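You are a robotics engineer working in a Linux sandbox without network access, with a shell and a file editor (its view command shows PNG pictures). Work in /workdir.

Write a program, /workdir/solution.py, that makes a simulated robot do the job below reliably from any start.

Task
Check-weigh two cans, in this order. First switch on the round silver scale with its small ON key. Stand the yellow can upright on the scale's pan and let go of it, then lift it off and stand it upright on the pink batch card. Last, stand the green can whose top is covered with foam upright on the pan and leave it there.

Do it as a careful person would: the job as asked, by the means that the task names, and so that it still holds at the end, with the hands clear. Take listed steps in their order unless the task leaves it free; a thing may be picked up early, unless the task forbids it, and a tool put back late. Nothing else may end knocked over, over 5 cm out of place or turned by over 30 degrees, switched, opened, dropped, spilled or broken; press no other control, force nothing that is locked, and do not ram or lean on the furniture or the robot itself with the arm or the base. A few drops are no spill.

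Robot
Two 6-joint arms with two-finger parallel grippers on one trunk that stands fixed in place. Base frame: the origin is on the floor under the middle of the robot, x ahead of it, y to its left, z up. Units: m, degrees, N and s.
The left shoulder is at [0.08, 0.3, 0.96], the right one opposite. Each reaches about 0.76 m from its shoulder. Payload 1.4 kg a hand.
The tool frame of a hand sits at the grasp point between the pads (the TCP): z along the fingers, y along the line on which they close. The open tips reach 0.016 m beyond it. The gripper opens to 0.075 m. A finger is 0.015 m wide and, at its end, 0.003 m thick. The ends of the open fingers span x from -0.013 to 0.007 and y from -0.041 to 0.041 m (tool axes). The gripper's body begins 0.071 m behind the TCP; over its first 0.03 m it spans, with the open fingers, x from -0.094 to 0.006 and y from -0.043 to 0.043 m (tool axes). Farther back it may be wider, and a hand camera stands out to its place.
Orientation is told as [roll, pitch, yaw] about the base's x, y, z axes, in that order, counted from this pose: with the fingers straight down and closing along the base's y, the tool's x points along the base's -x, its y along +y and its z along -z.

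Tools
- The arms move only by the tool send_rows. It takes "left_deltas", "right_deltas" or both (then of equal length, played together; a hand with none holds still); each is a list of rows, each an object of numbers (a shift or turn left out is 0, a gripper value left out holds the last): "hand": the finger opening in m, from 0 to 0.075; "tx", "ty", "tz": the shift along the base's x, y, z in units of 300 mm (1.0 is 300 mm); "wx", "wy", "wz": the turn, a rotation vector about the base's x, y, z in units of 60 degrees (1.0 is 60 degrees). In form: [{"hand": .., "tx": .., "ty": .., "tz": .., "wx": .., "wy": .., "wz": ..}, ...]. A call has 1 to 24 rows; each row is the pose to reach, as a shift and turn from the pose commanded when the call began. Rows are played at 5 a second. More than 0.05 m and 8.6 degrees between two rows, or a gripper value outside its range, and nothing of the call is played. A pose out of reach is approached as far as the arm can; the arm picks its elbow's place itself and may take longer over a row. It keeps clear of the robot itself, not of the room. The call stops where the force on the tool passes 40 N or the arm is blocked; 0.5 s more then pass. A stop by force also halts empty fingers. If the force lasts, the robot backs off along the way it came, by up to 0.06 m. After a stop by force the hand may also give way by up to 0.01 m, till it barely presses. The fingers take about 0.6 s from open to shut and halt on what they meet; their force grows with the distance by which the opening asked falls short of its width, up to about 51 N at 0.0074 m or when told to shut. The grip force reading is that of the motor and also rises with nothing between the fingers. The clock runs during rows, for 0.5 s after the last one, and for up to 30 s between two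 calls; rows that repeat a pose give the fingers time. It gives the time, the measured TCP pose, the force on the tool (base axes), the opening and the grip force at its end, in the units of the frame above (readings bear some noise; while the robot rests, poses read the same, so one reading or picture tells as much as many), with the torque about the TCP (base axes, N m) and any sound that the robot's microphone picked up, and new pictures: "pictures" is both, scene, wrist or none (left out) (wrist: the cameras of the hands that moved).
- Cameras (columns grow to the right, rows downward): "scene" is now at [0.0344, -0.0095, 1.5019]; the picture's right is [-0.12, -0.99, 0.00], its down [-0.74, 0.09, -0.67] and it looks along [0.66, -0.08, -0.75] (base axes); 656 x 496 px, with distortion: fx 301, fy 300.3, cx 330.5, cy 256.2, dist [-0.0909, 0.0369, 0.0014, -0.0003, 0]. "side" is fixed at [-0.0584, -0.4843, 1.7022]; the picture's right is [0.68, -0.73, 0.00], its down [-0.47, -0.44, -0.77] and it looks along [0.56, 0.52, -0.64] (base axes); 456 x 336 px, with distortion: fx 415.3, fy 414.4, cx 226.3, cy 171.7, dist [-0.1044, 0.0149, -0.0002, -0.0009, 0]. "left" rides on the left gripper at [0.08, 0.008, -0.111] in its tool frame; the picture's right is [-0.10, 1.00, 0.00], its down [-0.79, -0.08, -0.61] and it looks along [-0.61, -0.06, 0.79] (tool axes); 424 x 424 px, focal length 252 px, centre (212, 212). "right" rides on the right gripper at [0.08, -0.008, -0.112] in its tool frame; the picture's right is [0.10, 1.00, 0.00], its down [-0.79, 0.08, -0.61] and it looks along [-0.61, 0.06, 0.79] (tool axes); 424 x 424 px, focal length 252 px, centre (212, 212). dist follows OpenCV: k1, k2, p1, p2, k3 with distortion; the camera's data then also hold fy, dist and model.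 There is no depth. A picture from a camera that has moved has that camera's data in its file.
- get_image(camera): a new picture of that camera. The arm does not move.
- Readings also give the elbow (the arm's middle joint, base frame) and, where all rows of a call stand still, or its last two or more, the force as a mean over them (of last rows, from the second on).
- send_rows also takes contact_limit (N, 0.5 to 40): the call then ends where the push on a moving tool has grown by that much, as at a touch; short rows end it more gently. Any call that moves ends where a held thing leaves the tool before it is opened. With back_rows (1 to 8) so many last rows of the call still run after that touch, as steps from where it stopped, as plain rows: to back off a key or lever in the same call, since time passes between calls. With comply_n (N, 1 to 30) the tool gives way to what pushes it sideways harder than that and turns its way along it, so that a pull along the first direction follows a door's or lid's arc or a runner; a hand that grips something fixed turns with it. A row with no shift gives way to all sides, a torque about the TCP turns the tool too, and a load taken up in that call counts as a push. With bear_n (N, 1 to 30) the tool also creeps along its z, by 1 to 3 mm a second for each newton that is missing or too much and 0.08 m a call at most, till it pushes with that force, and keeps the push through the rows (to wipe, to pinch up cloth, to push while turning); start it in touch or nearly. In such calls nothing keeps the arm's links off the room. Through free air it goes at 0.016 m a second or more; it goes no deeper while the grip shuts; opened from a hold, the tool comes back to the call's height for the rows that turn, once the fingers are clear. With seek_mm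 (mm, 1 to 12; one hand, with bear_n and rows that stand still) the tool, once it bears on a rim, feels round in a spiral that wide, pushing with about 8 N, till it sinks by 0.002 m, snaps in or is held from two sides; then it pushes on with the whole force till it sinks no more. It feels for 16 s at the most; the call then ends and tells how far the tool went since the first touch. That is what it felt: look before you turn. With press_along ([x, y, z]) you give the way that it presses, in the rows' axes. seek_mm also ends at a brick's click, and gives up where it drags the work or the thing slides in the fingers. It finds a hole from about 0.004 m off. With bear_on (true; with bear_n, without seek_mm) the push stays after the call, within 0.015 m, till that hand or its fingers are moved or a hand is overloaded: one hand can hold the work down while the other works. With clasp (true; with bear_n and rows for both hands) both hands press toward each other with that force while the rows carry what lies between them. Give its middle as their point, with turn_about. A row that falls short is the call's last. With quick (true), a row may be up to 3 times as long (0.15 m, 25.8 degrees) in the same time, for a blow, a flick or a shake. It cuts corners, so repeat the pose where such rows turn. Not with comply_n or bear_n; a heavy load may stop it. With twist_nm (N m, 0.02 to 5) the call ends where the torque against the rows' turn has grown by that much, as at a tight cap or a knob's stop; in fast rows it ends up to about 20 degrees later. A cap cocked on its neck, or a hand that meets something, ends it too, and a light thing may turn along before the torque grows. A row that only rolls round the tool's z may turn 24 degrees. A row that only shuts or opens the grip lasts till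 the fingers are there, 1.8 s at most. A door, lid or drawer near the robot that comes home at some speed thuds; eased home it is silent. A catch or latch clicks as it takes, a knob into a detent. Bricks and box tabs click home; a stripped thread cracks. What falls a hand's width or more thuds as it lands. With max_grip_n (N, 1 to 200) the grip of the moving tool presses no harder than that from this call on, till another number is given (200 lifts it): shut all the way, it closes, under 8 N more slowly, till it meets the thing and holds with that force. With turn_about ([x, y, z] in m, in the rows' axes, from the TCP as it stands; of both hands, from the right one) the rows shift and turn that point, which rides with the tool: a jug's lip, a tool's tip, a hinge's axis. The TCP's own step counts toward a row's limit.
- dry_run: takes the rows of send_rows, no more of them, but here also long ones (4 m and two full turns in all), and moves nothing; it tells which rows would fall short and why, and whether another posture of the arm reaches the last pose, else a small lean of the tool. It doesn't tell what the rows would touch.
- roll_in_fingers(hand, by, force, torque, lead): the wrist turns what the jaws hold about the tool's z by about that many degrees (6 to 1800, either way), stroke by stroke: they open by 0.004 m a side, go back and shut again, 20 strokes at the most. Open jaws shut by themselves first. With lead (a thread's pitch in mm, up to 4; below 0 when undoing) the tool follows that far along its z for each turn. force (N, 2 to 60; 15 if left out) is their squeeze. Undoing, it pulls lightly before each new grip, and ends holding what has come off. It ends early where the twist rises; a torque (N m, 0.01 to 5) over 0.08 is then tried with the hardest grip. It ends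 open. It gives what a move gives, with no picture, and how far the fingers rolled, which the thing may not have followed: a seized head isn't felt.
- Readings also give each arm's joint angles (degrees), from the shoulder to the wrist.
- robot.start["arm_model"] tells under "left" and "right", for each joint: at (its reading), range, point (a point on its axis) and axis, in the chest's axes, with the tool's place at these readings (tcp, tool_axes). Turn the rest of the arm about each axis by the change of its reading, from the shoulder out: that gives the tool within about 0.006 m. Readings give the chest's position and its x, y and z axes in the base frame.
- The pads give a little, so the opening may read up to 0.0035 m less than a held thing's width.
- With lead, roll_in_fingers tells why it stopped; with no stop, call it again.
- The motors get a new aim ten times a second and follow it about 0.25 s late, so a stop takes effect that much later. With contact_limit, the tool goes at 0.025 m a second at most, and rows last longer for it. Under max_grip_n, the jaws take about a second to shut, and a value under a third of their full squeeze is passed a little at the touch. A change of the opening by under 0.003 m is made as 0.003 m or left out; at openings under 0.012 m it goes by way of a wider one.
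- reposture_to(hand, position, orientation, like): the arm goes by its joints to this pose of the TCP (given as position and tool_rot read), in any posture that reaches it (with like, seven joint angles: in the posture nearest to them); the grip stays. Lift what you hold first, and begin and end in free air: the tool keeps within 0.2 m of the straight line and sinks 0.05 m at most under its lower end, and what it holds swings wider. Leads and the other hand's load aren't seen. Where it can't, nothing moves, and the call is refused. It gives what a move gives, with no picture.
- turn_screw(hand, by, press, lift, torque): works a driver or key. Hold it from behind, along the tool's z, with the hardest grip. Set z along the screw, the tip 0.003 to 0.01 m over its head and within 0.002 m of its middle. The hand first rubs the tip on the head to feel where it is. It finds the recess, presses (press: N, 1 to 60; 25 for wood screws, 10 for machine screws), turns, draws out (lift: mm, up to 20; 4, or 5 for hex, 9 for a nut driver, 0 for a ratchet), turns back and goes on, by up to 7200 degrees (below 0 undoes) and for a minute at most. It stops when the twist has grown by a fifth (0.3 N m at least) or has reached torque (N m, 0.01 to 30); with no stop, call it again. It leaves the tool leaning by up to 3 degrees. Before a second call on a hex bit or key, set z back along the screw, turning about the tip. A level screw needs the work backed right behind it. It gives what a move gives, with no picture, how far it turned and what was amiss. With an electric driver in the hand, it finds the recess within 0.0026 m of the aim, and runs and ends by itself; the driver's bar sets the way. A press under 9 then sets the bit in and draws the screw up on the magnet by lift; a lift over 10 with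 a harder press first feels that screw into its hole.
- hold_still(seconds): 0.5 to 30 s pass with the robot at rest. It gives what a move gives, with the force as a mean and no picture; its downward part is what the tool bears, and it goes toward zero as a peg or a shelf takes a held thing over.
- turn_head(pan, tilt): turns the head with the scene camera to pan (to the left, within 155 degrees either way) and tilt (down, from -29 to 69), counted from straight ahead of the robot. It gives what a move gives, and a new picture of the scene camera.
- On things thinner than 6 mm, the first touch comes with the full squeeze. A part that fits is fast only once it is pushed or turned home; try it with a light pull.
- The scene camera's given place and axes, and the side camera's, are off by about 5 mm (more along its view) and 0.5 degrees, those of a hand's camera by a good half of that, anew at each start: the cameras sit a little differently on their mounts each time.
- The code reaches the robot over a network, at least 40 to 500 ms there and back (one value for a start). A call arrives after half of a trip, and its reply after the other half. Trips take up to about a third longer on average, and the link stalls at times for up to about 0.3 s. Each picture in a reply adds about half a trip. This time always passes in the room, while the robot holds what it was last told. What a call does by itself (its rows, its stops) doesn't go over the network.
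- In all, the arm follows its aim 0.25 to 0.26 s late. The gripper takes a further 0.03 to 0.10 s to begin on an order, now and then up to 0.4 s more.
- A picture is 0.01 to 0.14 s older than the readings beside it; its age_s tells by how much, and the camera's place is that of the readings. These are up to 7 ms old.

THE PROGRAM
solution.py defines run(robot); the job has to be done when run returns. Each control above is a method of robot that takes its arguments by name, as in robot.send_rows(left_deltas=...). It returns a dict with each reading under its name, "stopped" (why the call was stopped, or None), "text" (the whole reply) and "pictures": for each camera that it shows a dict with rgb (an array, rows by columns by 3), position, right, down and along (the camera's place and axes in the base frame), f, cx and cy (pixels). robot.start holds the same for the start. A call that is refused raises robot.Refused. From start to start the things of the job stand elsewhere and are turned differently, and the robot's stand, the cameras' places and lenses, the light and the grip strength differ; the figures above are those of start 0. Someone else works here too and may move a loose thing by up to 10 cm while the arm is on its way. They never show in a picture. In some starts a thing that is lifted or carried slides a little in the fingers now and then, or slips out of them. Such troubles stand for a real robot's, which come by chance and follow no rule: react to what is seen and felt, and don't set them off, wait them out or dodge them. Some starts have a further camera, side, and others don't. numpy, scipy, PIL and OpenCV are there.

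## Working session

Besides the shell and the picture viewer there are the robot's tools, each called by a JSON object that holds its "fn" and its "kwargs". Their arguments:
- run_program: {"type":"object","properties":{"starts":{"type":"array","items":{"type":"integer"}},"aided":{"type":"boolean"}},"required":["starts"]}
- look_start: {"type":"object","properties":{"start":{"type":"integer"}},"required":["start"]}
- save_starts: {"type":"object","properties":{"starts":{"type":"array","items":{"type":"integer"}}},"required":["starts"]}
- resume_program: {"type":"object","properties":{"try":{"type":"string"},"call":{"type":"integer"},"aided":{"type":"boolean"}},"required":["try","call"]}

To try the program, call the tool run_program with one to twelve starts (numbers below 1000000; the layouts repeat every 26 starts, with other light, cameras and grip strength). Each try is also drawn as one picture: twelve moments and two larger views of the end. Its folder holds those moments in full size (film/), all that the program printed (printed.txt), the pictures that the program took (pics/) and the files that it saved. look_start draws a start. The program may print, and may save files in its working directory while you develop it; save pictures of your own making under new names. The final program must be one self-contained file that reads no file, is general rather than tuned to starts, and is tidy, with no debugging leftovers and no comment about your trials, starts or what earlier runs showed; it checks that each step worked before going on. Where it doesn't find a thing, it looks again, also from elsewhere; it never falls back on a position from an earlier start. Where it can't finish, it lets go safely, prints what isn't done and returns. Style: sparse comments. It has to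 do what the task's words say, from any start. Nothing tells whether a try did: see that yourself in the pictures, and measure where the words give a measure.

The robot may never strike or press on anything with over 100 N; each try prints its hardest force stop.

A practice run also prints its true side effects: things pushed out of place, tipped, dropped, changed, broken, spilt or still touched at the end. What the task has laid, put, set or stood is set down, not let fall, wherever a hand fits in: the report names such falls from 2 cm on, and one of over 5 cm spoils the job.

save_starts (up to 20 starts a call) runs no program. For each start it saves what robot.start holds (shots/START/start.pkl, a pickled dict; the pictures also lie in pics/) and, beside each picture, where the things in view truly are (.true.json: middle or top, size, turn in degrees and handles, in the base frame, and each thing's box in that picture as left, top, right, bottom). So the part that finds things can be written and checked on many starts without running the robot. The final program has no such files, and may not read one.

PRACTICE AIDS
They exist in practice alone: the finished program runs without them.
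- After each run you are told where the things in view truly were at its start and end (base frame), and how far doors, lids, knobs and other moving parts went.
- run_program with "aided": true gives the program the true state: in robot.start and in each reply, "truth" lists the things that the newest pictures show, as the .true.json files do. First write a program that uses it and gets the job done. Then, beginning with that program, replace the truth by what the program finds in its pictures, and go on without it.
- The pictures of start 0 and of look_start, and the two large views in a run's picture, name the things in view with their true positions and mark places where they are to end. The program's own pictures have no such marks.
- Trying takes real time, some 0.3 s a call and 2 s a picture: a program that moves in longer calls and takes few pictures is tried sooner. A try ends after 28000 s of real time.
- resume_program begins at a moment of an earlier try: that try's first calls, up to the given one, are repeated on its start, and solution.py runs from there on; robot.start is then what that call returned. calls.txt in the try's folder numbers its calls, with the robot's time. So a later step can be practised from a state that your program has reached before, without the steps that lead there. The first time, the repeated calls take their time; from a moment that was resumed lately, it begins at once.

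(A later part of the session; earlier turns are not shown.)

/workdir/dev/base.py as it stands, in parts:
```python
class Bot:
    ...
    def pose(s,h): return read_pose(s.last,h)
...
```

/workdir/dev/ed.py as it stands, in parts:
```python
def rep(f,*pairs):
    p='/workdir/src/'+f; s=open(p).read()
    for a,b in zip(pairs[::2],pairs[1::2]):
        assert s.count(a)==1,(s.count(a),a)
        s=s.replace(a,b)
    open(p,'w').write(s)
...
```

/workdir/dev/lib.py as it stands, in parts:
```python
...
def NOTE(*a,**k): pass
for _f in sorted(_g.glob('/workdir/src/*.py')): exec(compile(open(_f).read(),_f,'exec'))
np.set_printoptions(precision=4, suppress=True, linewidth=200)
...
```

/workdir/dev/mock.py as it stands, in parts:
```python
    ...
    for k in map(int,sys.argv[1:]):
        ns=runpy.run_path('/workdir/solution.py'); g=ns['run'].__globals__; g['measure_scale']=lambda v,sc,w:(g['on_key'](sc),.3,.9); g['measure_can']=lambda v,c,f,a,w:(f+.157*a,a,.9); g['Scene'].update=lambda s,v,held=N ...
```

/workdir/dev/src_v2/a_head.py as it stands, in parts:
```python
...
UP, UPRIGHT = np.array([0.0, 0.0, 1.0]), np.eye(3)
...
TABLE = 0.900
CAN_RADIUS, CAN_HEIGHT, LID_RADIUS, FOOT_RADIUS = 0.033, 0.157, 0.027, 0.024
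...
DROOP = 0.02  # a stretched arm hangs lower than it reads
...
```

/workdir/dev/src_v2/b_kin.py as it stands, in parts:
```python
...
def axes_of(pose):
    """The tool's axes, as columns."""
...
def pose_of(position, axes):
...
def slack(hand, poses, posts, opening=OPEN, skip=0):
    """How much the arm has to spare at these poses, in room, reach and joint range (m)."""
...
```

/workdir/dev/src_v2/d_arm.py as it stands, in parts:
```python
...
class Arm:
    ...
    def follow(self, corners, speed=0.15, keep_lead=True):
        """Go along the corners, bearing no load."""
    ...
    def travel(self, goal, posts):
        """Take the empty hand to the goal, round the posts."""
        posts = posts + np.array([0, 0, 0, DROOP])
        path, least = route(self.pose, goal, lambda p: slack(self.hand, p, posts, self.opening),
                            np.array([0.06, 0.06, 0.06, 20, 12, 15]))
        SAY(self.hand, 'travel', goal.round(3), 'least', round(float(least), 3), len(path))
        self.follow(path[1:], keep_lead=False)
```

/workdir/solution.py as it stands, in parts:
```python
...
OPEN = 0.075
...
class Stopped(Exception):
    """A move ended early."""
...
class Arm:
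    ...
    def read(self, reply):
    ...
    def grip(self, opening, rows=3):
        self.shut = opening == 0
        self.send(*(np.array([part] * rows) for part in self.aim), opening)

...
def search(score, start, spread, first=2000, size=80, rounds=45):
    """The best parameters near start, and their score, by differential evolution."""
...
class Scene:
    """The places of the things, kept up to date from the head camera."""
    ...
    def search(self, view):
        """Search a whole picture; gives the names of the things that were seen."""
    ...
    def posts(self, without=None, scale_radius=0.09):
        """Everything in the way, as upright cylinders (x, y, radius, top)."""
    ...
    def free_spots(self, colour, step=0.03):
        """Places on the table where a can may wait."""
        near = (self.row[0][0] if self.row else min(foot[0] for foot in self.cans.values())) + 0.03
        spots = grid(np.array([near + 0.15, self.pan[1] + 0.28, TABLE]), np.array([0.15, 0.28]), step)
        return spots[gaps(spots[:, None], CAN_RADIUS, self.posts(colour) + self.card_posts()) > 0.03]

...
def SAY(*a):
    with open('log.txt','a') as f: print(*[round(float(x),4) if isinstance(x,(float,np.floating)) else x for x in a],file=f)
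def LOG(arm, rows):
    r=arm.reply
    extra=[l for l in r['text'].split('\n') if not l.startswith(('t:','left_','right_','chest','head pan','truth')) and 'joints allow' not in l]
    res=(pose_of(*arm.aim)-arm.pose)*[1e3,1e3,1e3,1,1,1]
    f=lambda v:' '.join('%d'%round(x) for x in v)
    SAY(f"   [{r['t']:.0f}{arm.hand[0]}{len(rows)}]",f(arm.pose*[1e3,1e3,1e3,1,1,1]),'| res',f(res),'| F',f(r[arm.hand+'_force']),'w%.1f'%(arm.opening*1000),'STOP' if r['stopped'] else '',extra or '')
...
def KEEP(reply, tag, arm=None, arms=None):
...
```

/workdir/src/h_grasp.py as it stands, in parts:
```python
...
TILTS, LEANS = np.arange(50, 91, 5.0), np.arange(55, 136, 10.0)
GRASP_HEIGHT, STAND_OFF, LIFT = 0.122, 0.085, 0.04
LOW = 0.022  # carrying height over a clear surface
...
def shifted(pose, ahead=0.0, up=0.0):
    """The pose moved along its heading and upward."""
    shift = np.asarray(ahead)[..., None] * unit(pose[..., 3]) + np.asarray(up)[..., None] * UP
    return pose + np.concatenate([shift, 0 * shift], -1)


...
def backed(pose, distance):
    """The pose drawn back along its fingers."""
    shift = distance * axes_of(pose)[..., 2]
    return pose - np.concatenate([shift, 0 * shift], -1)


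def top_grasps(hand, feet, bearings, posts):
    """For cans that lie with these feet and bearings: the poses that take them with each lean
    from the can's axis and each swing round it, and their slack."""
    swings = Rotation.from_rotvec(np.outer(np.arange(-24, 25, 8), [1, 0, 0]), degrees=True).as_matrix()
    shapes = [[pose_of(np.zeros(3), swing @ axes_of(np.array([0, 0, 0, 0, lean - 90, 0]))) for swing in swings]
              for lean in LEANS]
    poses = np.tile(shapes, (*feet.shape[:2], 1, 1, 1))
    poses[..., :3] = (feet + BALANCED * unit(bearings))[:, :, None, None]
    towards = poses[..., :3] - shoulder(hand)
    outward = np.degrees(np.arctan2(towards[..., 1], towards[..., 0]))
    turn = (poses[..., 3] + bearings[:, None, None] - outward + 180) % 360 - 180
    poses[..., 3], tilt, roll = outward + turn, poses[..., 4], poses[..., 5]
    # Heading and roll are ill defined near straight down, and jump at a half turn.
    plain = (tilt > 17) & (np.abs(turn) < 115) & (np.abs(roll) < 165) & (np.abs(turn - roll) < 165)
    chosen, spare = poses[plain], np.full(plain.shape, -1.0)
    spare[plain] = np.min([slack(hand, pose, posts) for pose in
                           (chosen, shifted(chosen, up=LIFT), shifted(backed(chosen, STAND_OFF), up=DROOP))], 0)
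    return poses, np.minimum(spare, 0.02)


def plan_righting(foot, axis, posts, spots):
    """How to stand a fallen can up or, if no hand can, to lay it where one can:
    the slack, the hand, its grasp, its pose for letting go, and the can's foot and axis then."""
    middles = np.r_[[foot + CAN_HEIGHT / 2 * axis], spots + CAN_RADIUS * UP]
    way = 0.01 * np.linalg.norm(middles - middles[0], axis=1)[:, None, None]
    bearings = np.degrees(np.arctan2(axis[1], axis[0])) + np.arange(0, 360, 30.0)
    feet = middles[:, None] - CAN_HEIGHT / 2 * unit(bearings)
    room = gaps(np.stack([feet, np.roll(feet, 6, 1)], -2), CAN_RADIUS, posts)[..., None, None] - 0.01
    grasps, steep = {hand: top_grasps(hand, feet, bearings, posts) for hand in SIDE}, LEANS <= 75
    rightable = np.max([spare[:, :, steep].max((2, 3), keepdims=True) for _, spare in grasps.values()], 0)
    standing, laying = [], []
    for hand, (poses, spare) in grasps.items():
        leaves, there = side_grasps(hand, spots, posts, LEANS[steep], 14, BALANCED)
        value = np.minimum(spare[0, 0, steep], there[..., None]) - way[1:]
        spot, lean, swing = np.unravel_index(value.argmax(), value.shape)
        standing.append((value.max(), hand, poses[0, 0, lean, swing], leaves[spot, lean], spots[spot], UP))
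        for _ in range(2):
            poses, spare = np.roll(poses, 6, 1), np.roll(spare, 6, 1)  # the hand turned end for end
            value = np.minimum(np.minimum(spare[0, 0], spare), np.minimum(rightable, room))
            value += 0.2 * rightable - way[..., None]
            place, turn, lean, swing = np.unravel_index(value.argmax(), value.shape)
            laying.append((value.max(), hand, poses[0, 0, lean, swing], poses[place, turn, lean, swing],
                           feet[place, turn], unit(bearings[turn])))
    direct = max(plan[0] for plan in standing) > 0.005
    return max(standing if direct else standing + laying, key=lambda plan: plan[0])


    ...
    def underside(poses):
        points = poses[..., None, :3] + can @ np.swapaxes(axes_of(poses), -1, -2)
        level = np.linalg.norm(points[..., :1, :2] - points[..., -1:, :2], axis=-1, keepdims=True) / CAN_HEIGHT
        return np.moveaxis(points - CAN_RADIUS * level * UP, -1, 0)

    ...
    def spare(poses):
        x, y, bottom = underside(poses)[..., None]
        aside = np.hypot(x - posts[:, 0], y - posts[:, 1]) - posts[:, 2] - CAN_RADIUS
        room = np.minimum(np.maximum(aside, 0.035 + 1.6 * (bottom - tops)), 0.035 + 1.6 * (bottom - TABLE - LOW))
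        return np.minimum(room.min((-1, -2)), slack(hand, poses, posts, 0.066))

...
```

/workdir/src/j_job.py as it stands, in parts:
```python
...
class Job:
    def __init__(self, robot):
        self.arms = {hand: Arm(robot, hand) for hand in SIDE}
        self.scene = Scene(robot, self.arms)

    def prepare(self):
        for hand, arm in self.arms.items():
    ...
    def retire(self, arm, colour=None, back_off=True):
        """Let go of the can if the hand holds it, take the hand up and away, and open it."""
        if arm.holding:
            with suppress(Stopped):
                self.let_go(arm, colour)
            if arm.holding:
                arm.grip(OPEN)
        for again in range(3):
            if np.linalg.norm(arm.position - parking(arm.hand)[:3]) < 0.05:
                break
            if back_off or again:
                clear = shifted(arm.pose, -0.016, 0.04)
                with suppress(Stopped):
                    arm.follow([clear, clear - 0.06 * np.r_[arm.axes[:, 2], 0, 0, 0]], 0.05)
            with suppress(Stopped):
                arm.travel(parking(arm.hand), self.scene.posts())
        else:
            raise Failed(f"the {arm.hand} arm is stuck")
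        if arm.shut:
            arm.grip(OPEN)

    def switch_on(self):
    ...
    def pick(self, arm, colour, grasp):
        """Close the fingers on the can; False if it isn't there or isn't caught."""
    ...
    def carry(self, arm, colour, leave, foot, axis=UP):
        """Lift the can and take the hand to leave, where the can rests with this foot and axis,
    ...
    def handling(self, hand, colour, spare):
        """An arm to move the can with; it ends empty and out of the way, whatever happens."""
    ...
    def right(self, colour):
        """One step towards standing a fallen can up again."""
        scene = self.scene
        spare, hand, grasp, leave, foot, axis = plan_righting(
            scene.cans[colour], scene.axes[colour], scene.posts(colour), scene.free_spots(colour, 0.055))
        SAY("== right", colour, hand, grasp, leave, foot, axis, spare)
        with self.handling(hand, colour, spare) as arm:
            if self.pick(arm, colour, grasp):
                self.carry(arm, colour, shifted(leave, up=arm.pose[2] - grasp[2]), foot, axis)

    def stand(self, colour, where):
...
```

```bash
cd /workdir && python3 - <<'E'
import sys; sys.path.insert(0,'dev')
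from ed import rep
rep('h_grasp.py','''def plan_righting(foot, axis, posts, spots):
    """How to stand a fallen can up or, if no hand can, to lay it where one can:
    the slack, the hand, its grasp, its pose for letting go, and the can's foot and axis then."""
''','''def plan_righting(foot, axis, posts, spots, unlucky_hand):
    """How to stand a fallen can up or, if no hand can, to lay it where one can:
    the slack, the hand, its grasp, its pose for letting go, and the can's foot and axis then."""
''','''    direct = max(plan[0] for plan in standing) > 0.005
    return max(standing if direct else standing + laying, key=lambda plan: plan[0])
''','''
    def worth(plan):
        return plan[0] - 0.01 * (plan[1] == unlucky_hand and plan[0] > 0.007)

    direct = max(map(worth, standing)) > 0.01
    return max(standing if direct else standing + laying, key=worth)
''')
rep('j_job.py','''        if arm.shut:
            arm.grip(OPEN)
''','''        if arm.opening < OPEN - 0.004:
            arm.grip(OPEN)
''','''        self.scene = Scene(robot, self.arms)
''','''        self.scene = Scene(robot, self.arms)
        self.unlucky_hand = None
''','''            scene.cans[colour], scene.axes[colour], scene.posts(colour), scene.free_spots(colour, 0.055))
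        SAY("== right", colour, hand, grasp, leave, foot, axis, spare)
        with self.handling(hand, colour, spare) as arm:
            if self.pick(arm, colour, grasp):
                self.carry(arm, colour, shifted(leave, up=arm.pose[2] - grasp[2]), foot, axis)
''','''            scene.cans[colour], scene.axes[colour], scene.posts(colour), scene.free_spots(colour, 0.055),
            self.unlucky_hand)
        SAY("== right", colour, hand, grasp, leave, foot, axis, spare)
        self.unlucky_hand = hand
        with self.handling(hand, colour, spare) as arm:
            if self.pick(arm, colour, grasp):
                if self.carry(arm, colour, shifted(leave, up=arm.pose[2] - grasp[2]), foot, axis):
                    self.unlucky_hand = None
''')
E
cat > dev/final.py <<'E'
"""builds the final solution.py: the sources without the logging calls"""
import ast, glob, re
src = ''.join(open(f).read() for f in sorted(glob.glob('/workdir/src/*.py')))
lines = src.split('\n'); drop = set()
for n in ast.walk(ast.parse(src)):
    if isinstance(n, ast.Expr) and isinstance(n.value, ast.Call) and getattr(n.value.func, 'id', '') in ('SAY', 'LOG'):
        drop |= set(range(n.lineno - 1, n.end_lineno))
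out = '\n'.join(l for i, l in enumerate(lines) if i not in drop)
out, k = re.subn(r'KEEP\((self\.robot\.get_image\([^)]*\)), [^)]*\)', r'\1', out)
assert k == 2 and not re.search('SAY|LOG|KEEP', out)
out = re.sub(r'\n+(# -{20})', r'\n\n\n\1', out)
ast.parse(out); open('/workdir/solution.py', 'w').write(out)
E
python3 dev/final.py; python3 -m pyflakes solution.py 2>&1 | head; awk 'length>110{print FILENAME":"FNR": "length}' src/*.py | wc -l; awk 'length>110{print FNR": "$0}' solution.py; wc solution.py; python3 - <<'E'
import ast,re,collections
s=open('/workdir/solution.py').read(); t=ast.parse(s)
names=collections.Counter(re.findall(r'[A-Za-z_]\w*',s))
print('once:',[n for n,c in names.items() if c==1 and any(isinstance(x,(ast.FunctionDef,ast.ClassDef)) and x.name==n or isinstance(x,ast.Name) and x.id==n and isinstance(x.ctx,ast.Store) or isinstance(x,ast.Attribute) and x.attr==n and isinstance(x.ctx,ast.Store) for x in ast.walk(t))])
for f in ast.walk(t):
    if isinstance(f,ast.FunctionDef):
        st={x.id for x in ast.walk(f) if isinstance(x,ast.Name) and isinstance(x.ctx,ast.Store)}|{a.arg for a in f.args.args}
        ld={x.id for x in ast.walk(f) if isinstance(x,ast.Name) and isinstance(x.ctx,ast.Load)}
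        u=st-ld-{'_','self'}
        if u: print(f.name,u)
E
```

```text
python3.13: No module named pyflakes
10
184:     return np.concatenate([legs.reshape(*corners.shape[:-2], -1, corners.shape[-1]), corners[..., -1:, :]], -2)
913:     shapes = [[pose_of(np.zeros(3), swing @ axes_of(np.array([0, 0, 0, 0, lean - 90, 0]))) for swing in swings]
925:                            (chosen, shifted(chosen, up=LIFT), shifted(backed(chosen, STAND_OFF), up=DROOP))], 0)
966:         level = np.linalg.norm(points[..., :1, :2] - points[..., -1:, :2], axis=-1, keepdims=True) / CAN_HEIGHT
975:         room = np.minimum(np.maximum(aside, 0.035 + 1.6 * (bottom - tops)), 0.035 + 1.6 * (bottom - TABLE - LOW))
1013: NAMES = {"yellow": "the yellow can", "green": "the foamy green can", "pan": "the scale", "card": "the batch card"}
1077:         row = [foot for foot in lids if sum(abs(foot[0] - other[0]) < 0.025 for other in lids) > len(lids) / 2]
1081:         near = min([foot[0] - 0.01 for foot in self.row] or [can[0] - 0.1 for can in self.cans.values()] or [0.25])
 1408  8344 68842 solution.py
once: []
travel {'least'}
```

```bash
cd /workdir && cat runs/02[0-8]*/log.txt | grep ' travel ' | awk '{print $(NF-1)}' | sort -g | awk '{a[NR]=$1} END{print NR, a[1],a[2],a[3],a[4],a[6],a[10],a[20],a[50]}'; python3 - <<'E'
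import sys; sys.path.insert(0,'dev')
from ed import rep
rep('c_plan.py','''    return np.concatenate([legs.reshape(*corners.shape[:-2], -1, corners.shape[-1]), corners[..., -1:, :]], -2)
''','''    legs = legs.reshape(*corners.shape[:-2], -1, corners.shape[-1])
    return np.concatenate([legs, corners[..., -1:, :]], -2)
''')
rep('h_grasp.py','''    shapes = [[pose_of(np.zeros(3), swing @ axes_of(np.array([0, 0, 0, 0, lean - 90, 0]))) for swing in swings]
              for lean in LEANS]
''','''    leaning = axes_of(np.outer(LEANS - 90, [0, 0, 0, 0, 1, 0]))
    shapes = [[pose_of(np.zeros(3), swing @ axes) for swing in swings] for axes in leaning]
''','''    spare[plain] = np.min([slack(hand, pose, posts) for pose in
                           (chosen, shifted(chosen, up=LIFT), shifted(backed(chosen, STAND_OFF), up=DROOP))], 0)
''','''    stages = chosen, shifted(chosen, up=LIFT), shifted(backed(chosen, STAND_OFF), up=DROOP)
    spare[plain] = np.min([slack(hand, stage, posts) for stage in stages], 0)
''','''        level = np.linalg.norm(points[..., :1, :2] - points[..., -1:, :2], axis=-1, keepdims=True) / CAN_HEIGHT
        return np.moveaxis(points - CAN_RADIUS * level * UP, -1, 0)
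''','''        span = np.linalg.norm(points[..., :1, :2] - points[..., -1:, :2], axis=-1, keepdims=True)
        return np.moveaxis(points - CAN_RADIUS * span / CAN_HEIGHT * UP, -1, 0)
''','''        room = np.minimum(np.maximum(aside, 0.035 + 1.6 * (bottom - tops)), 0.035 + 1.6 * (bottom - TABLE - LOW))
''','''        over_posts, over_table = (0.035 + 1.6 * (bottom - height) for height in (tops, TABLE + LOW))
        room = np.minimum(np.maximum(aside, over_posts), over_table)
''')
rep('i_scene.py','''NAMES = {"yellow": "the yellow can", "green": "the foamy green can", "pan": "the scale", "card": "the batch card"}
''','''NAMES = {"yellow": "the yellow can", "green": "the foamy green can",
         "pan": "the scale", "card": "the batch card"}
''','''        row = [foot for foot in lids if sum(abs(foot[0] - other[0]) < 0.025 for other in lids) > len(lids) / 2]
''','''        row = [foot for foot in lids if np.mean([abs(foot[0] - other[0]) < 0.025 for other in lids]) > 0.5]
''','''        near = min([foot[0] - 0.01 for foot in self.row] or [can[0] - 0.1 for can in self.cans.values()] or [0.25])
''','''        near = min([foot[0] - 0.01 for foot in self.row] or [foot[0] - 0.1 for foot in self.cans.values()],
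                   default=0.25)
''')
E
grep -n -B3 -A12 'def plan_carry' src/h_grasp.py | head -40
```

```text
752 -0.011 -0.003 0.0 0.002 0.003 0.004 0.008 0.014
131-    return max(standing if direct else standing + laying, key=worth)
132-
133-
134:def plan_carry(hand, start, leave, can, posts):
135-    """A low path for a held can, whose foot, middle and top are given in the tool frame."""
136-    posts = np.array(posts)
137-
138-    def underside(poses):
139-        points = poses[..., None, :3] + can @ np.swapaxes(axes_of(poses), -1, -2)
140-        span = np.linalg.norm(points[..., :1, :2] - points[..., -1:, :2], axis=-1, keepdims=True)
141-        return np.moveaxis(points - CAN_RADIUS * span / CAN_HEIGHT * UP, -1, 0)
142-
143-    ahead = posts[:, 3] > underside(start)[2].min() + 0.001
144-    tops = posts[:, 3] + np.where(ahead, LIFT, LOW)
145-
146-    def spare(poses):
```

```bash
cd /workdir && python3 - <<'E'
import sys; sys.path.insert(0,'dev')
from ed import rep
rep('d_arm.py','''        self.follow(path[1:], keep_lead=False)
''','''        if least < -0.03:
            raise Stopped("no free way")
        self.follow(path[1:], keep_lead=False)
''')
rep('h_grasp.py','''    ahead = posts[:, 3] > underside(start)[2].min() + 0.001
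    tops = posts[:, 3] + np.where(ahead, LIFT, LOW)
''','''    higher = posts[:, 3] > underside(start)[2].min() + 0.001
    tops = posts[:, 3] + np.where(higher, LIFT, LOW)  # room for the can to slide down in the fingers
''')
E
python3 dev/final.py; awk 'length>110' solution.py | wc -l; for k in 0 5 8; do (python3 /tmp/m$k/mock.py $k >/tmp/m$k/out 2>&1) & done; wait; cat /tmp/m{0,5,8}/out; python3 - <<'E'
import runpy,numpy as np,time
g=runpy.run_path('/workdir/solution.py')
posts=[(5.66,0,5,1.0),(.56,-.23,.09,.934),(.585,.169,.033,1.057)]
spots=g['grid'](np.array([.47,.05,.9]),np.array([.08,.15]),.055)
for h in (None,'left','right'):
    p=g['plan_righting'](np.array([.396,-.094,.933]),np.array([.05,.9987,0]),posts,spots,h); print(h,round(p[0],4),p[1],p[2].round(2),p[5])
E
cp solution.py dev/solution_v3.py
```

```text
0
Done.
0 ok 124 76 cpu 17.1
Done.
5 ok 186 109 cpu 22.4
Done.
8 ok 123 76 cpu 17.8
None 0.0216 left [ 4.000e-01 -3.000e-02  9.300e-01 -7.625e+01  2.617e+01  1.839e+01] [-0.83994086  0.54267795  0.        ]
left 0.021 right [ 4.000e-01 -1.000e-02  9.300e-01  7.052e+01  2.617e+01 -1.839e+01] [0.05000246 0.99874909 0.        ]
right 0.0216 left [ 4.000e-01 -3.000e-02  9.300e-01 -7.625e+01  2.617e+01  1.839e+01] [-0.83994086  0.54267795  0.        ]
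```

{"fn": "run_program", "kwargs": {"starts": [46,47,48,49,50,51,52,53,54,55,56,57]}}

```text
start 46: the program ran to its end; ended at 253 s after 91 calls; force stops 0; side effects: none; picture: runs/029_start46/film.png
truly, at the start (base frame, m): scale power key middle [0.676, -0.195, 0.924], slid to -0.0 (shut 0.0, open 0.002); pilsner can middle [0.672, 0.188, 0.978], turned -118.0 degrees; scale pan top [0.652, -0.113, 0.934], turned -90.0 degrees; batch card middle [0.697, 0.06, 0.901], turned 0.0 degrees; foamy dark ale can middle [0.505, 0.321, 0.978], turned 156.0 degrees; dark ale can middle [0.486, -0.229, 0.978], turned 5.0 degrees; dark ale can middle [0.498, -0.3, 0.978], turned 38.0 degrees; dark ale can middle [0.492, -0.159, 0.978], turned 125.0 degrees; can tab middle [0.478, -0.221, 1.054], turned to -0.0 degrees (shut 0.0, open 85.0); dark ale can middle [0.5, -0.379, 0.979], turned 26.0 degrees; can tab middle [0.49, -0.306, 1.054], turned to -0.0 degrees (shut 0.0, open 85.0); can tab middle [0.5, -0.167, 1.054], turned to -0.0 degrees (shut 0.0, open 85.0); can tab middle [0.49, -0.382, 1.054], turned to -0.0 degrees (shut 0.0, open 85.0); dark ale can middle [0.501, -0.456, 0.979], turned -74.0 degrees; can tab middle [0.508, -0.448, 1.054], turned to -0.0 degrees (shut 0.0, open 85.0); dark ale can middle [0.5, -0.523, 0.979], turned 172.0 degrees
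truly, at the end (base frame, m): scale power key middle [0.676, -0.196, 0.924], slid to -0.0 (shut 0.0, open 0.002); pilsner can middle [0.688, 0.058, 0.981], turned 159.0 degrees; scale pan top [0.652, -0.113, 0.934], turned -90.0 degrees; batch card middle [0.697, 0.06, 0.901], turned 0.0 degrees; foamy dark ale can middle [0.644, -0.107, 1.012], turned 109.0 degrees; can tab middle [0.491, -0.527, 1.054], turned to -0.0 degrees (shut 0.0, open 85.0); can tab middle [0.49, -0.382, 1.054], turned to -0.0 degrees (shut 0.0, open 85.0); can tab middle [0.508, -0.448, 1.054], turned to -0.0 degrees (shut 0.0, open 85.0); can tab middle [0.49, -0.306, 1.054], turned to -0.0 degrees (shut 0.0, open 85.0); can tab middle [0.508, -0.597, 1.054], turned to -0.0 degrees (shut 0.0, open 85.0); dark ale can middle [0.501, -0.456, 0.979], turned -74.0 degrees; dark ale can middle [0.5, -0.523, 0.979], turned 172.0 degrees; dark ale can middle [0.5, -0.379, 0.979], turned 26.0 degrees; dark ale can middle [0.501, -0.589, 0.979], turned -98.0 degrees; near outfeed clamp knob middle [0.402, -0.74, 1.007], turned to 0.0 degrees (shut 0.0, open 180.0); dark ale can middle [0.498, -0.3, 0.978], turned 38.0 degrees
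truly, parts that move: scale power key slides from 0 (shut) to 2 (open) mm: -0 at the start, -0 to -0 on the way, -0 at the end; can tab turns from 0 (shut) to 85 (open) degrees: -0 at the start, -0 to -0 on the way, -0 at the end; can tab turns from 0 (shut) to 85 (open) degrees: -0 at the start, -0 to -0 on the way, -0 at the end; can tab turns from 0 (shut) to 85 (open) degrees: -0 at the start, -0 to -0 on the way, -0 at the end; can tab turns from 0 (shut) to 85 (open) degrees: -0 at the start, -0 to -0 on the way, -0 at the end; can tab turns from 0 (shut) to 85 (open) degrees: -0 at the start, -0 to -0 on the way, -0 at the end; can tab turns from 0 (shut) to 85 (open) degrees: -0 at the start, -0 to -0 on the way, -0 at the end; can tab turns from 0 (shut) to 85 (open) degrees: -0 at the start, -0 to -0 on the way, -0 at the end
Done.

start 47: the program ran to its end; ended at 220 s after 86 calls; force stops 0; side effects: none; picture: runs/029_start47/film.png
truly, at the start (base frame, m): scale power key middle [0.676, -0.195, 0.924], slid to -0.0 (shut 0.0, open 0.002); pilsner can middle [0.578, 0.166, 0.978], turned 17.0 degrees; scale pan top [0.652, -0.113, 0.934], turned -90.0 degrees; batch card middle [0.697, 0.06, 0.901], turned 0.0 degrees; foamy dark ale can middle [0.585, 0.269, 0.978], turned -146.0 degrees; dark ale can middle [0.486, -0.229, 0.978], turned 5.0 degrees; dark ale can middle [0.498, -0.3, 0.978], turned 38.0 degrees; dark ale can middle [0.492, -0.159, 0.978], turned 125.0 degrees; can tab middle [0.478, -0.221, 1.054], turned to -0.0 degrees (shut 0.0, open 85.0); dark ale can middle [0.5, -0.379, 0.979], turned 26.0 degrees; can tab middle [0.49, -0.306, 1.054], turned to -0.0 degrees (shut 0.0, open 85.0); can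 tab middle [0.575, 0.176, 1.054], turned to -0.0 degrees (shut 0.0, open 85.0); can tab middle [0.5, -0.167, 1.054], turned to -0.0 degrees (shut 0.0, open 85.0); can tab middle [0.49, -0.382, 1.054], turned to -0.0 degrees (shut 0.0, open 85.0); dark ale can middle [0.501, -0.456, 0.979], turned -74.0 degrees; can tab middle [0.508, -0.448, 1.054], turned to -0.0 degrees (shut 0.0, open 85.0)
truly, at the end (base frame, m): scale power key middle [0.676, -0.196, 0.924], slid to -0.0 (shut 0.0, open 0.002); pilsner can middle [0.691, 0.063, 0.981], turned 78.0 degrees; scale pan top [0.652, -0.113, 0.934], turned -90.0 degrees; batch card middle [0.697, 0.06, 0.901], turned 0.0 degrees; foamy dark ale can middle [0.656, -0.105, 1.012], turned 173.0 degrees; can tab middle [0.491, -0.527, 1.054], turned to -0.0 degrees (shut 0.0, open 85.0); can tab middle [0.49, -0.382, 1.054], turned to -0.0 degrees (shut 0.0, open 85.0); can tab middle [0.508, -0.448, 1.054], turned to -0.0 degrees (shut 0.0, open 85.0); can tab middle [0.49, -0.306, 1.054], turned to -0.0 degrees (shut 0.0, open 85.0); dark ale can middle [0.501, -0.456, 0.979], turned -74.0 degrees; can tab middle [0.508, -0.597, 1.054], turned to -0.0 degrees (shut 0.0, open 85.0); dark ale can middle [0.5, -0.523, 0.979], turned 172.0 degrees; dark ale can middle [0.5, -0.379, 0.979], turned 26.0 degrees; dark ale can middle [0.501, -0.589, 0.979], turned -98.0 degrees; near outfeed clamp knob middle [0.402, -0.74, 1.007], turned to 0.0 degrees (shut 0.0, open 180.0); dark ale can middle [0.498, -0.3, 0.978], turned 38.0 degrees
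truly, parts that move: scale power key slides from 0 (shut) to 2 (open) mm: -0 at the start, -0 to -0 on the way, -0 at the end; can tab turns from 0 (shut) to 85 (open) degrees: -0 at the start, -0 to -0 on the way, -0 at the end; can tab turns from 0 (shut) to 85 (open) degrees: -0 at the start, -0 to -0 on the way, -0 at the end; can tab turns from 0 (shut) to 85 (open) degrees: -0 at the start, -0 to -0 on the way, -0 at the end; can tab turns from 0 (shut) to 85 (open) degrees: -0 at the start, -0 to -0 on the way, -0 at the end; can tab turns from 0 (shut) to 85 (open) degrees: -0 at the start, -0 to -0 on the way, -0 at the end; can tab turns from 0 (shut) to 85 (open) degrees: -0 at the start, -0 to -0 on the way, -0 at the end; can tab turns from 0 (shut) to 85 (open) degrees: -0 at the start, -0 to -0 on the way, -0 at the end
Done.

start 48: the program ran to its end; ended at 315 s after 116 calls; force stops 0; side effects: none; picture: runs/029_start48/film.png
truly, at the start (base frame, m): scale power key middle [0.676, -0.245, 0.924], slid to -0.0 (shut 0.0, open 0.002); pilsner can middle [0.494, 0.09, 0.978], turned -148.0 degrees; scale pan top [0.652, -0.163, 0.934], turned -90.0 degrees; batch card middle [0.689, 0.123, 0.901], turned 84.0 degrees; foamy dark ale can middle [0.489, 0.219, 0.978], turned 90.0 degrees; dark ale can middle [0.486, -0.279, 0.978], turned 5.0 degrees; dark ale can middle [0.498, -0.35, 0.978], turned 38.0 degrees; dark ale can middle [0.492, -0.209, 0.978], turned 125.0 degrees; can tab middle [0.478, -0.271, 1.054], turned to -0.0 degrees (shut 0.0, open 85.0); dark ale can middle [0.5, -0.429, 0.979], turned 26.0 degrees; can tab middle [0.49, -0.356, 1.054], turned to -0.0 degrees (shut 0.0, open 85.0); can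 tab middle [0.5, -0.217, 1.054], turned to -0.0 degrees (shut 0.0, open 85.0); can tab middle [0.49, -0.432, 1.054], turned to -0.0 degrees (shut 0.0, open 85.0); dark ale can middle [0.501, -0.506, 0.979], turned -74.0 degrees; can tab middle [0.508, -0.498, 1.054], turned to -0.0 degrees (shut 0.0, open 85.0); can tab middle [0.5, 0.081, 1.054], turned to -0.0 degrees (shut 0.0, open 85.0)
truly, at the end (base frame, m): scale power key middle [0.676, -0.245, 0.924], slid to -0.0 (shut 0.0, open 0.002); pilsner can middle [0.687, 0.118, 0.981], turned -155.0 degrees; scale pan top [0.652, -0.163, 0.934], turned -90.0 degrees; batch card middle [0.689, 0.123, 0.901], turned 84.0 degrees; foamy dark ale can middle [0.645, -0.158, 1.012], turned 9.0 degrees; can tab middle [0.49, -0.432, 1.054], turned to -0.0 degrees (shut 0.0, open 85.0); can tab middle [0.508, -0.498, 1.054], turned to -0.0 degrees (shut 0.0, open 85.0); can tab middle [0.49, -0.356, 1.054], turned to -0.0 degrees (shut 0.0, open 85.0); can tab middle [0.491, -0.577, 1.054], turned to -0.0 degrees (shut 0.0, open 85.0); dark ale can middle [0.5, -0.429, 0.979], turned 26.0 degrees; dark ale can middle [0.501, -0.506, 0.979], turned -74.0 degrees; can tab middle [0.478, -0.271, 1.054], turned to -0.0 degrees (shut 0.0, open 85.0); dark ale can middle [0.498, -0.35, 0.978], turned 38.0 degrees; dark ale can middle [0.5, -0.573, 0.979], turned 172.0 degrees; can tab middle [0.508, -0.647, 1.054], turned to -0.0 degrees (shut 0.0, open 85.0); dark ale can middle [0.486, -0.279, 0.978], turned 5.0 degrees
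truly, parts that move: scale power key slides from 0 (shut) to 2 (open) mm: -0 at the start, -0 to -0 on the way, -0 at the end; can tab turns from 0 (shut) to 85 (open) degrees: -0 at the start, -0 to -0 on the way, -0 at the end; can tab turns from 0 (shut) to 85 (open) degrees: -0 at the start, -0 to -0 on the way, -0 at the end; can tab turns from 0 (shut) to 85 (open) degrees: -0 at the start, -0 to -0 on the way, -0 at the end; can tab turns from 0 (shut) to 85 (open) degrees: -0 at the start, -0 to -0 on the way, -0 at the end; can tab turns from 0 (shut) to 85 (open) degrees: -0 at the start, -0 to -0 on the way, -0 at the end; can tab turns from 0 (shut) to 85 (open) degrees: -0 at the start, -0 to -0 on the way, -0 at the end; can tab turns from 0 (shut) to 85 (open) degrees: -0 at the start, -0 to -0 on the way, -0 at the end
Done.

start 49: the program ran to its end; ended at 315 s after 140 calls; force stops 0; side effects: none; picture: runs/029_start49/film.png
truly, at the start (base frame, m): scale power key middle [0.676, -0.245, 0.924], slid to -0.0 (shut 0.0, open 0.002); pilsner can middle [0.531, 0.05, 0.978], turned -102.0 degrees; scale pan top [0.652, -0.163, 0.934], turned -90.0 degrees; batch card middle [0.697, 0.01, 0.901], turned 0.0 degrees; foamy dark ale can middle [0.626, 0.228, 0.978], turned 137.0 degrees; dark ale can middle [0.486, -0.279, 0.978], turned 5.0 degrees; dark ale can middle [0.498, -0.35, 0.978], turned 38.0 degrees; dark ale can middle [0.492, -0.209, 0.978], turned 125.0 degrees; can tab middle [0.478, -0.271, 1.054], turned to -0.0 degrees (shut 0.0, open 85.0); dark ale can middle [0.5, -0.429, 0.979], turned 26.0 degrees; can tab middle [0.49, -0.356, 1.054], turned to -0.0 degrees (shut 0.0, open 85.0); can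 tab middle [0.5, -0.217, 1.054], turned to -0.0 degrees (shut 0.0, open 85.0); can tab middle [0.49, -0.432, 1.054], turned to -0.0 degrees (shut 0.0, open 85.0); dark ale can middle [0.501, -0.506, 0.979], turned -74.0 degrees; can tab middle [0.508, -0.498, 1.054], turned to -0.0 degrees (shut 0.0, open 85.0); can tab middle [0.542, 0.048, 1.054], turned to -0.0 degrees (shut 0.0, open 85.0)
truly, at the end (base frame, m): scale power key middle [0.676, -0.246, 0.924], slid to -0.0 (shut 0.0, open 0.002); pilsner can middle [0.685, 0.015, 0.981], turned -88.0 degrees; scale pan top [0.652, -0.163, 0.934], turned -90.0 degrees; batch card middle [0.697, 0.01, 0.901], turned 0.0 degrees; foamy dark ale can middle [0.647, -0.157, 1.012], turned 54.0 degrees; can tab middle [0.49, -0.432, 1.054], turned to -0.0 degrees (shut 0.0, open 85.0); can tab middle [0.49, -0.356, 1.054], turned to -0.0 degrees (shut 0.0, open 85.0); can tab middle [0.508, -0.498, 1.054], turned to -0.0 degrees (shut 0.0, open 85.0); can tab middle [0.491, -0.577, 1.054], turned to -0.0 degrees (shut 0.0, open 85.0); dark ale can middle [0.5, -0.429, 0.979], turned 26.0 degrees; dark ale can middle [0.501, -0.506, 0.979], turned -74.0 degrees; can tab middle [0.478, -0.271, 1.054], turned to -0.0 degrees (shut 0.0, open 85.0); dark ale can middle [0.498, -0.35, 0.978], turned 38.0 degrees; dark ale can middle [0.5, -0.573, 0.979], turned 172.0 degrees; can tab middle [0.508, -0.647, 1.054], turned to -0.0 degrees (shut 0.0, open 85.0); dark ale can middle [0.486, -0.279, 0.978], turned 5.0 degrees
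truly, parts that move: scale power key slides from 0 (shut) to 2 (open) mm: -0 at the start, -0 to -0 on the way, -0 at the end; can tab turns from 0 (shut) to 85 (open) degrees: -0 at the start, -0 to -0 on the way, -0 at the end; can tab turns from 0 (shut) to 85 (open) degrees: -0 at the start, -0 to -0 on the way, -0 at the end; can tab turns from 0 (shut) to 85 (open) degrees: -0 at the start, -0 to -0 on the way, -0 at the end; can tab turns from 0 (shut) to 85 (open) degrees: -0 at the start, -0 to -0 on the way, -0 at the end; can tab turns from 0 (shut) to 85 (open) degrees: -0 at the start, -0 to -0 on the way, -0 at the end; can tab turns from 0 (shut) to 85 (open) degrees: -0 at the start, -0 to -0 on the way, -0 at the end; can tab turns from 0 (shut) to 85 (open) degrees: -0 at the start, -0 to -0 on the way, -0 at the end
Done.

start 50: the program ran to its end; ended at 210 s after 86 calls; force stops 0; side effects: none; picture: runs/029_start50/film.png
truly, at the start (base frame, m): scale power key middle [0.576, -0.295, 0.924], slid to -0.0 (shut 0.0, open 0.002); pilsner can middle [0.487, 0.085, 0.978], turned 5.0 degrees; scale pan top [0.552, -0.213, 0.934], turned -90.0 degrees; batch card middle [0.599, 0.06, 0.901], turned 102.0 degrees; foamy dark ale can middle [0.389, 0.218, 0.978], turned 34.0 degrees; can tab middle [0.39, -0.482, 1.054], turned to -0.0 degrees (shut 0.0, open 85.0); can tab middle [0.39, -0.406, 1.054], turned to -0.0 degrees (shut 0.0, open 85.0); dark ale can middle [0.4, -0.479, 0.979], turned 26.0 degrees; dark ale can middle [0.398, -0.4, 0.978], turned 38.0 degrees; can tab middle [0.408, -0.548, 1.054], turned to -0.0 degrees (shut 0.0, open 85.0); can tab middle [0.378, -0.321, 1.054], turned to -0.0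 degrees (shut 0.0, open 85.0); dark ale can middle [0.401, -0.556, 0.979], turned -74.0 degrees; dark ale can middle [0.386, -0.329, 0.978], turned 5.0 degrees; dark ale can middle [0.4, -0.623, 0.979], turned 172.0 degrees; can tab middle [0.4, -0.267, 1.054], turned to -0.0 degrees (shut 0.0, open 85.0); dark ale can middle [0.392, -0.259, 0.978], turned 125.0 degrees
truly, at the end (base frame, m): scale power key middle [0.576, -0.295, 0.924], slid to -0.0 (shut 0.0, open 0.002); pilsner can middle [0.603, 0.069, 0.981], turned 14.0 degrees; scale pan top [0.552, -0.213, 0.934], turned -90.0 degrees; batch card middle [0.599, 0.06, 0.901], turned 102.0 degrees; foamy dark ale can middle [0.549, -0.208, 1.012], turned -64.0 degrees; can tab middle [0.39, -0.482, 1.054], turned to -0.0 degrees (shut 0.0, open 85.0); can tab middle [0.39, -0.406, 1.054], turned to -0.0 degrees (shut 0.0, open 85.0); can tab middle [0.408, -0.548, 1.054], turned to -0.0 degrees (shut 0.0, open 85.0); can tab middle [0.378, -0.321, 1.054], turned to -0.0 degrees (shut 0.0, open 85.0); dark ale can middle [0.4, -0.479, 0.979], turned 26.0 degrees; dark ale can middle [0.398, -0.4, 0.978], turned 38.0 degrees; can tab middle [0.391, -0.627, 1.054], turned to -0.0 degrees (shut 0.0, open 85.0); dark ale can middle [0.401, -0.556, 0.979], turned -74.0 degrees; dark ale can middle [0.386, -0.329, 0.978], turned 5.0 degrees; can tab middle [0.4, -0.267, 1.054], turned to -0.0 degrees (shut 0.0, open 85.0); dark ale can middle [0.4, -0.623, 0.979], turned 172.0 degrees
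truly, parts that move: scale power key slides from 0 (shut) to 2 (open) mm: -0 at the start, -0 to -0 on the way, -0 at the end; can tab turns from 0 (shut) to 85 (open) degrees: -0 at the start, -0 to -0 on the way, -0 at the end; can tab turns from 0 (shut) to 85 (open) degrees: -0 at the start, -0 to -0 on the way, -0 at the end; can tab turns from 0 (shut) to 85 (open) degrees: -0 at the start, -0 to -0 on the way, -0 at the end; can tab turns from 0 (shut) to 85 (open) degrees: -0 at the start, -0 to -0 on the way, -0 at the end; can tab turns from 0 (shut) to 85 (open) degrees: -0 at the start, -0 to -0 on the way, -0 at the end; can tab turns from 0 (shut) to 85 (open) degrees: -0 at the start, -0 to -0 on the way, -0 at the end; scale zero key slides from 0 (shut) to 2 (open) mm: -0 at the start, -0 to -0 on the way, -0 at the end
Done.

start 51: the program ran to its end; ended at 221 s after 90 calls; force stops 0; side effects: none; picture: runs/029_start51/film.png
truly, at the start (base frame, m): scale power key middle [0.676, -0.195, 0.924], slid to -0.0 (shut 0.0, open 0.002); pilsner can middle [0.641, 0.173, 0.978], turned -10.0 degrees; scale pan top [0.652, -0.113, 0.934], turned -90.0 degrees; batch card middle [0.697, 0.06, 0.901], turned 0.0 degrees; foamy dark ale can middle [0.513, 0.315, 0.978], turned -58.0 degrees; dark ale can middle [0.486, -0.229, 0.978], turned 5.0 degrees; dark ale can middle [0.498, -0.3, 0.978], turned 38.0 degrees; dark ale can middle [0.492, -0.159, 0.978], turned 125.0 degrees; can tab middle [0.478, -0.221, 1.054], turned to -0.0 degrees (shut 0.0, open 85.0); dark ale can middle [0.5, -0.379, 0.979], turned 26.0 degrees; can tab middle [0.49, -0.306, 1.054], turned to -0.0 degrees (shut 0.0, open 85.0); can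 tab middle [0.5, -0.167, 1.054], turned to -0.0 degrees (shut 0.0, open 85.0); can tab middle [0.49, -0.382, 1.054], turned to -0.0 degrees (shut 0.0, open 85.0); dark ale can middle [0.501, -0.456, 0.979], turned -74.0 degrees; can tab middle [0.508, -0.448, 1.054], turned to -0.0 degrees (shut 0.0, open 85.0); dark ale can middle [0.5, -0.523, 0.979], turned 172.0 degrees
truly, at the end (base frame, m): scale power key middle [0.676, -0.195, 0.924], slid to -0.0 (shut 0.0, open 0.002); pilsner can middle [0.688, 0.059, 0.981], turned 13.0 degrees; scale pan top [0.652, -0.113, 0.934], turned -90.0 degrees; batch card middle [0.697, 0.06, 0.901], turned 0.0 degrees; foamy dark ale can middle [0.66, -0.123, 1.012], turned -104.0 degrees; can tab middle [0.491, -0.527, 1.054], turned to -0.0 degrees (shut 0.0, open 85.0); can tab middle [0.49, -0.382, 1.054], turned to -0.0 degrees (shut 0.0, open 85.0); can tab middle [0.508, -0.448, 1.054], turned to -0.0 degrees (shut 0.0, open 85.0); can tab middle [0.508, -0.597, 1.054], turned to -0.0 degrees (shut 0.0, open 85.0); can tab middle [0.49, -0.306, 1.054], turned to -0.0 degrees (shut 0.0, open 85.0); dark ale can middle [0.501, -0.456, 0.979], turned -74.0 degrees; dark ale can middle [0.5, -0.523, 0.979], turned 172.0 degrees; dark ale can middle [0.5, -0.379, 0.979], turned 26.0 degrees; dark ale can middle [0.501, -0.589, 0.979], turned -98.0 degrees; near outfeed clamp knob middle [0.402, -0.74, 1.007], turned to 0.0 degrees (shut 0.0, open 180.0); can tab middle [0.478, -0.221, 1.054], turned to -0.0 degrees (shut 0.0, open 85.0)
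truly, parts that move: scale power key slides from 0 (shut) to 2 (open) mm: -0 at the start, -0 to -0 on the way, -0 at the end; can tab turns from 0 (shut) to 85 (open) degrees: -0 at the start, -0 to -0 on the way, -0 at the end; can tab turns from 0 (shut) to 85 (open) degrees: -0 at the start, -0 to -0 on the way, -0 at the end; can tab turns from 0 (shut) to 85 (open) degrees: -0 at the start, -0 to -0 on the way, -0 at the end; can tab turns from 0 (shut) to 85 (open) degrees: -0 at the start, -0 to -0 on the way, -0 at the end; can tab turns from 0 (shut) to 85 (open) degrees: -0 at the start, -0 to -0 on the way, -0 at the end; near outfeed clamp knob turns from 0 (shut) to 180 (open) degrees: 0 at the start, 0 to 0 on the way, 0 at the end; can tab turns from 0 (shut) to 85 (open) degrees: -0 at the start, -0 to -0 on the way, -0 at the end
Done.

start 52: the program ran to its end; ended at 240 s after 80 calls; force stops 0; side effects: none; picture: runs/029_start52/film.png
truly, at the start (base frame, m): pilsner can middle [0.398, 0.083, 0.978], turned -63.0 degrees; scale pan top [0.552, -0.213, 0.934], turned -90.0 degrees; batch card middle [0.546, 0.028, 0.901], turned -127.0 degrees; foamy dark ale can middle [0.541, 0.199, 0.978], turned 24.0 degrees; can tab middle [0.39, -0.482, 1.054], turned to -0.0 degrees (shut 0.0, open 85.0); can tab middle [0.39, -0.406, 1.054], turned to -0.0 degrees (shut 0.0, open 85.0); dark ale can middle [0.4, -0.479, 0.979], turned 26.0 degrees; dark ale can middle [0.398, -0.4, 0.978], turned 38.0 degrees; can tab middle [0.408, -0.548, 1.054], turned to -0.0 degrees (shut 0.0, open 85.0); dark ale can middle [0.401, -0.556, 0.979], turned -74.0 degrees; can tab middle [0.378, -0.321, 1.054], turned to -0.0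 degrees (shut 0.0, open 85.0); dark ale can middle [0.386, -0.329, 0.978], turned 5.0 degrees; can tab middle [0.391, -0.627, 1.054], turned to -0.0 degrees (shut 0.0, open 85.0); dark ale can middle [0.4, -0.623, 0.979], turned 172.0 degrees; can tab middle [0.408, 0.088, 1.054], turned to -0.0 degrees (shut 0.0, open 85.0); can tab middle [0.4, -0.267, 1.054], turned to -0.0 degrees (shut 0.0, open 85.0)
truly, at the end (base frame, m): pilsner can middle [0.551, 0.03, 0.981], turned -90.0 degrees; scale pan top [0.552, -0.213, 0.934], turned -90.0 degrees; batch card middle [0.546, 0.028, 0.901], turned -127.0 degrees; foamy dark ale can middle [0.547, -0.206, 1.012], turned -60.0 degrees; can tab middle [0.39, -0.482, 1.054], turned to -0.0 degrees (shut 0.0, open 85.0); can tab middle [0.39, -0.406, 1.054], turned to -0.0 degrees (shut 0.0, open 85.0); can tab middle [0.408, -0.548, 1.054], turned to -0.0 degrees (shut 0.0, open 85.0); can tab middle [0.378, -0.321, 1.054], turned to -0.0 degrees (shut 0.0, open 85.0); dark ale can middle [0.4, -0.479, 0.979], turned 26.0 degrees; dark ale can middle [0.398, -0.4, 0.978], turned 38.0 degrees; can tab middle [0.391, -0.627, 1.054], turned to -0.0 degrees (shut 0.0, open 85.0); dark ale can middle [0.401, -0.556, 0.979], turned -74.0 degrees; dark ale can middle [0.386, -0.329, 0.978], turned 5.0 degrees; can tab middle [0.4, -0.267, 1.054], turned to -0.0 degrees (shut 0.0, open 85.0); dark ale can middle [0.4, -0.623, 0.979], turned 172.0 degrees; can tab middle [0.408, -0.697, 1.054], turned to -0.0 degrees (shut 0.0, open 85.0)
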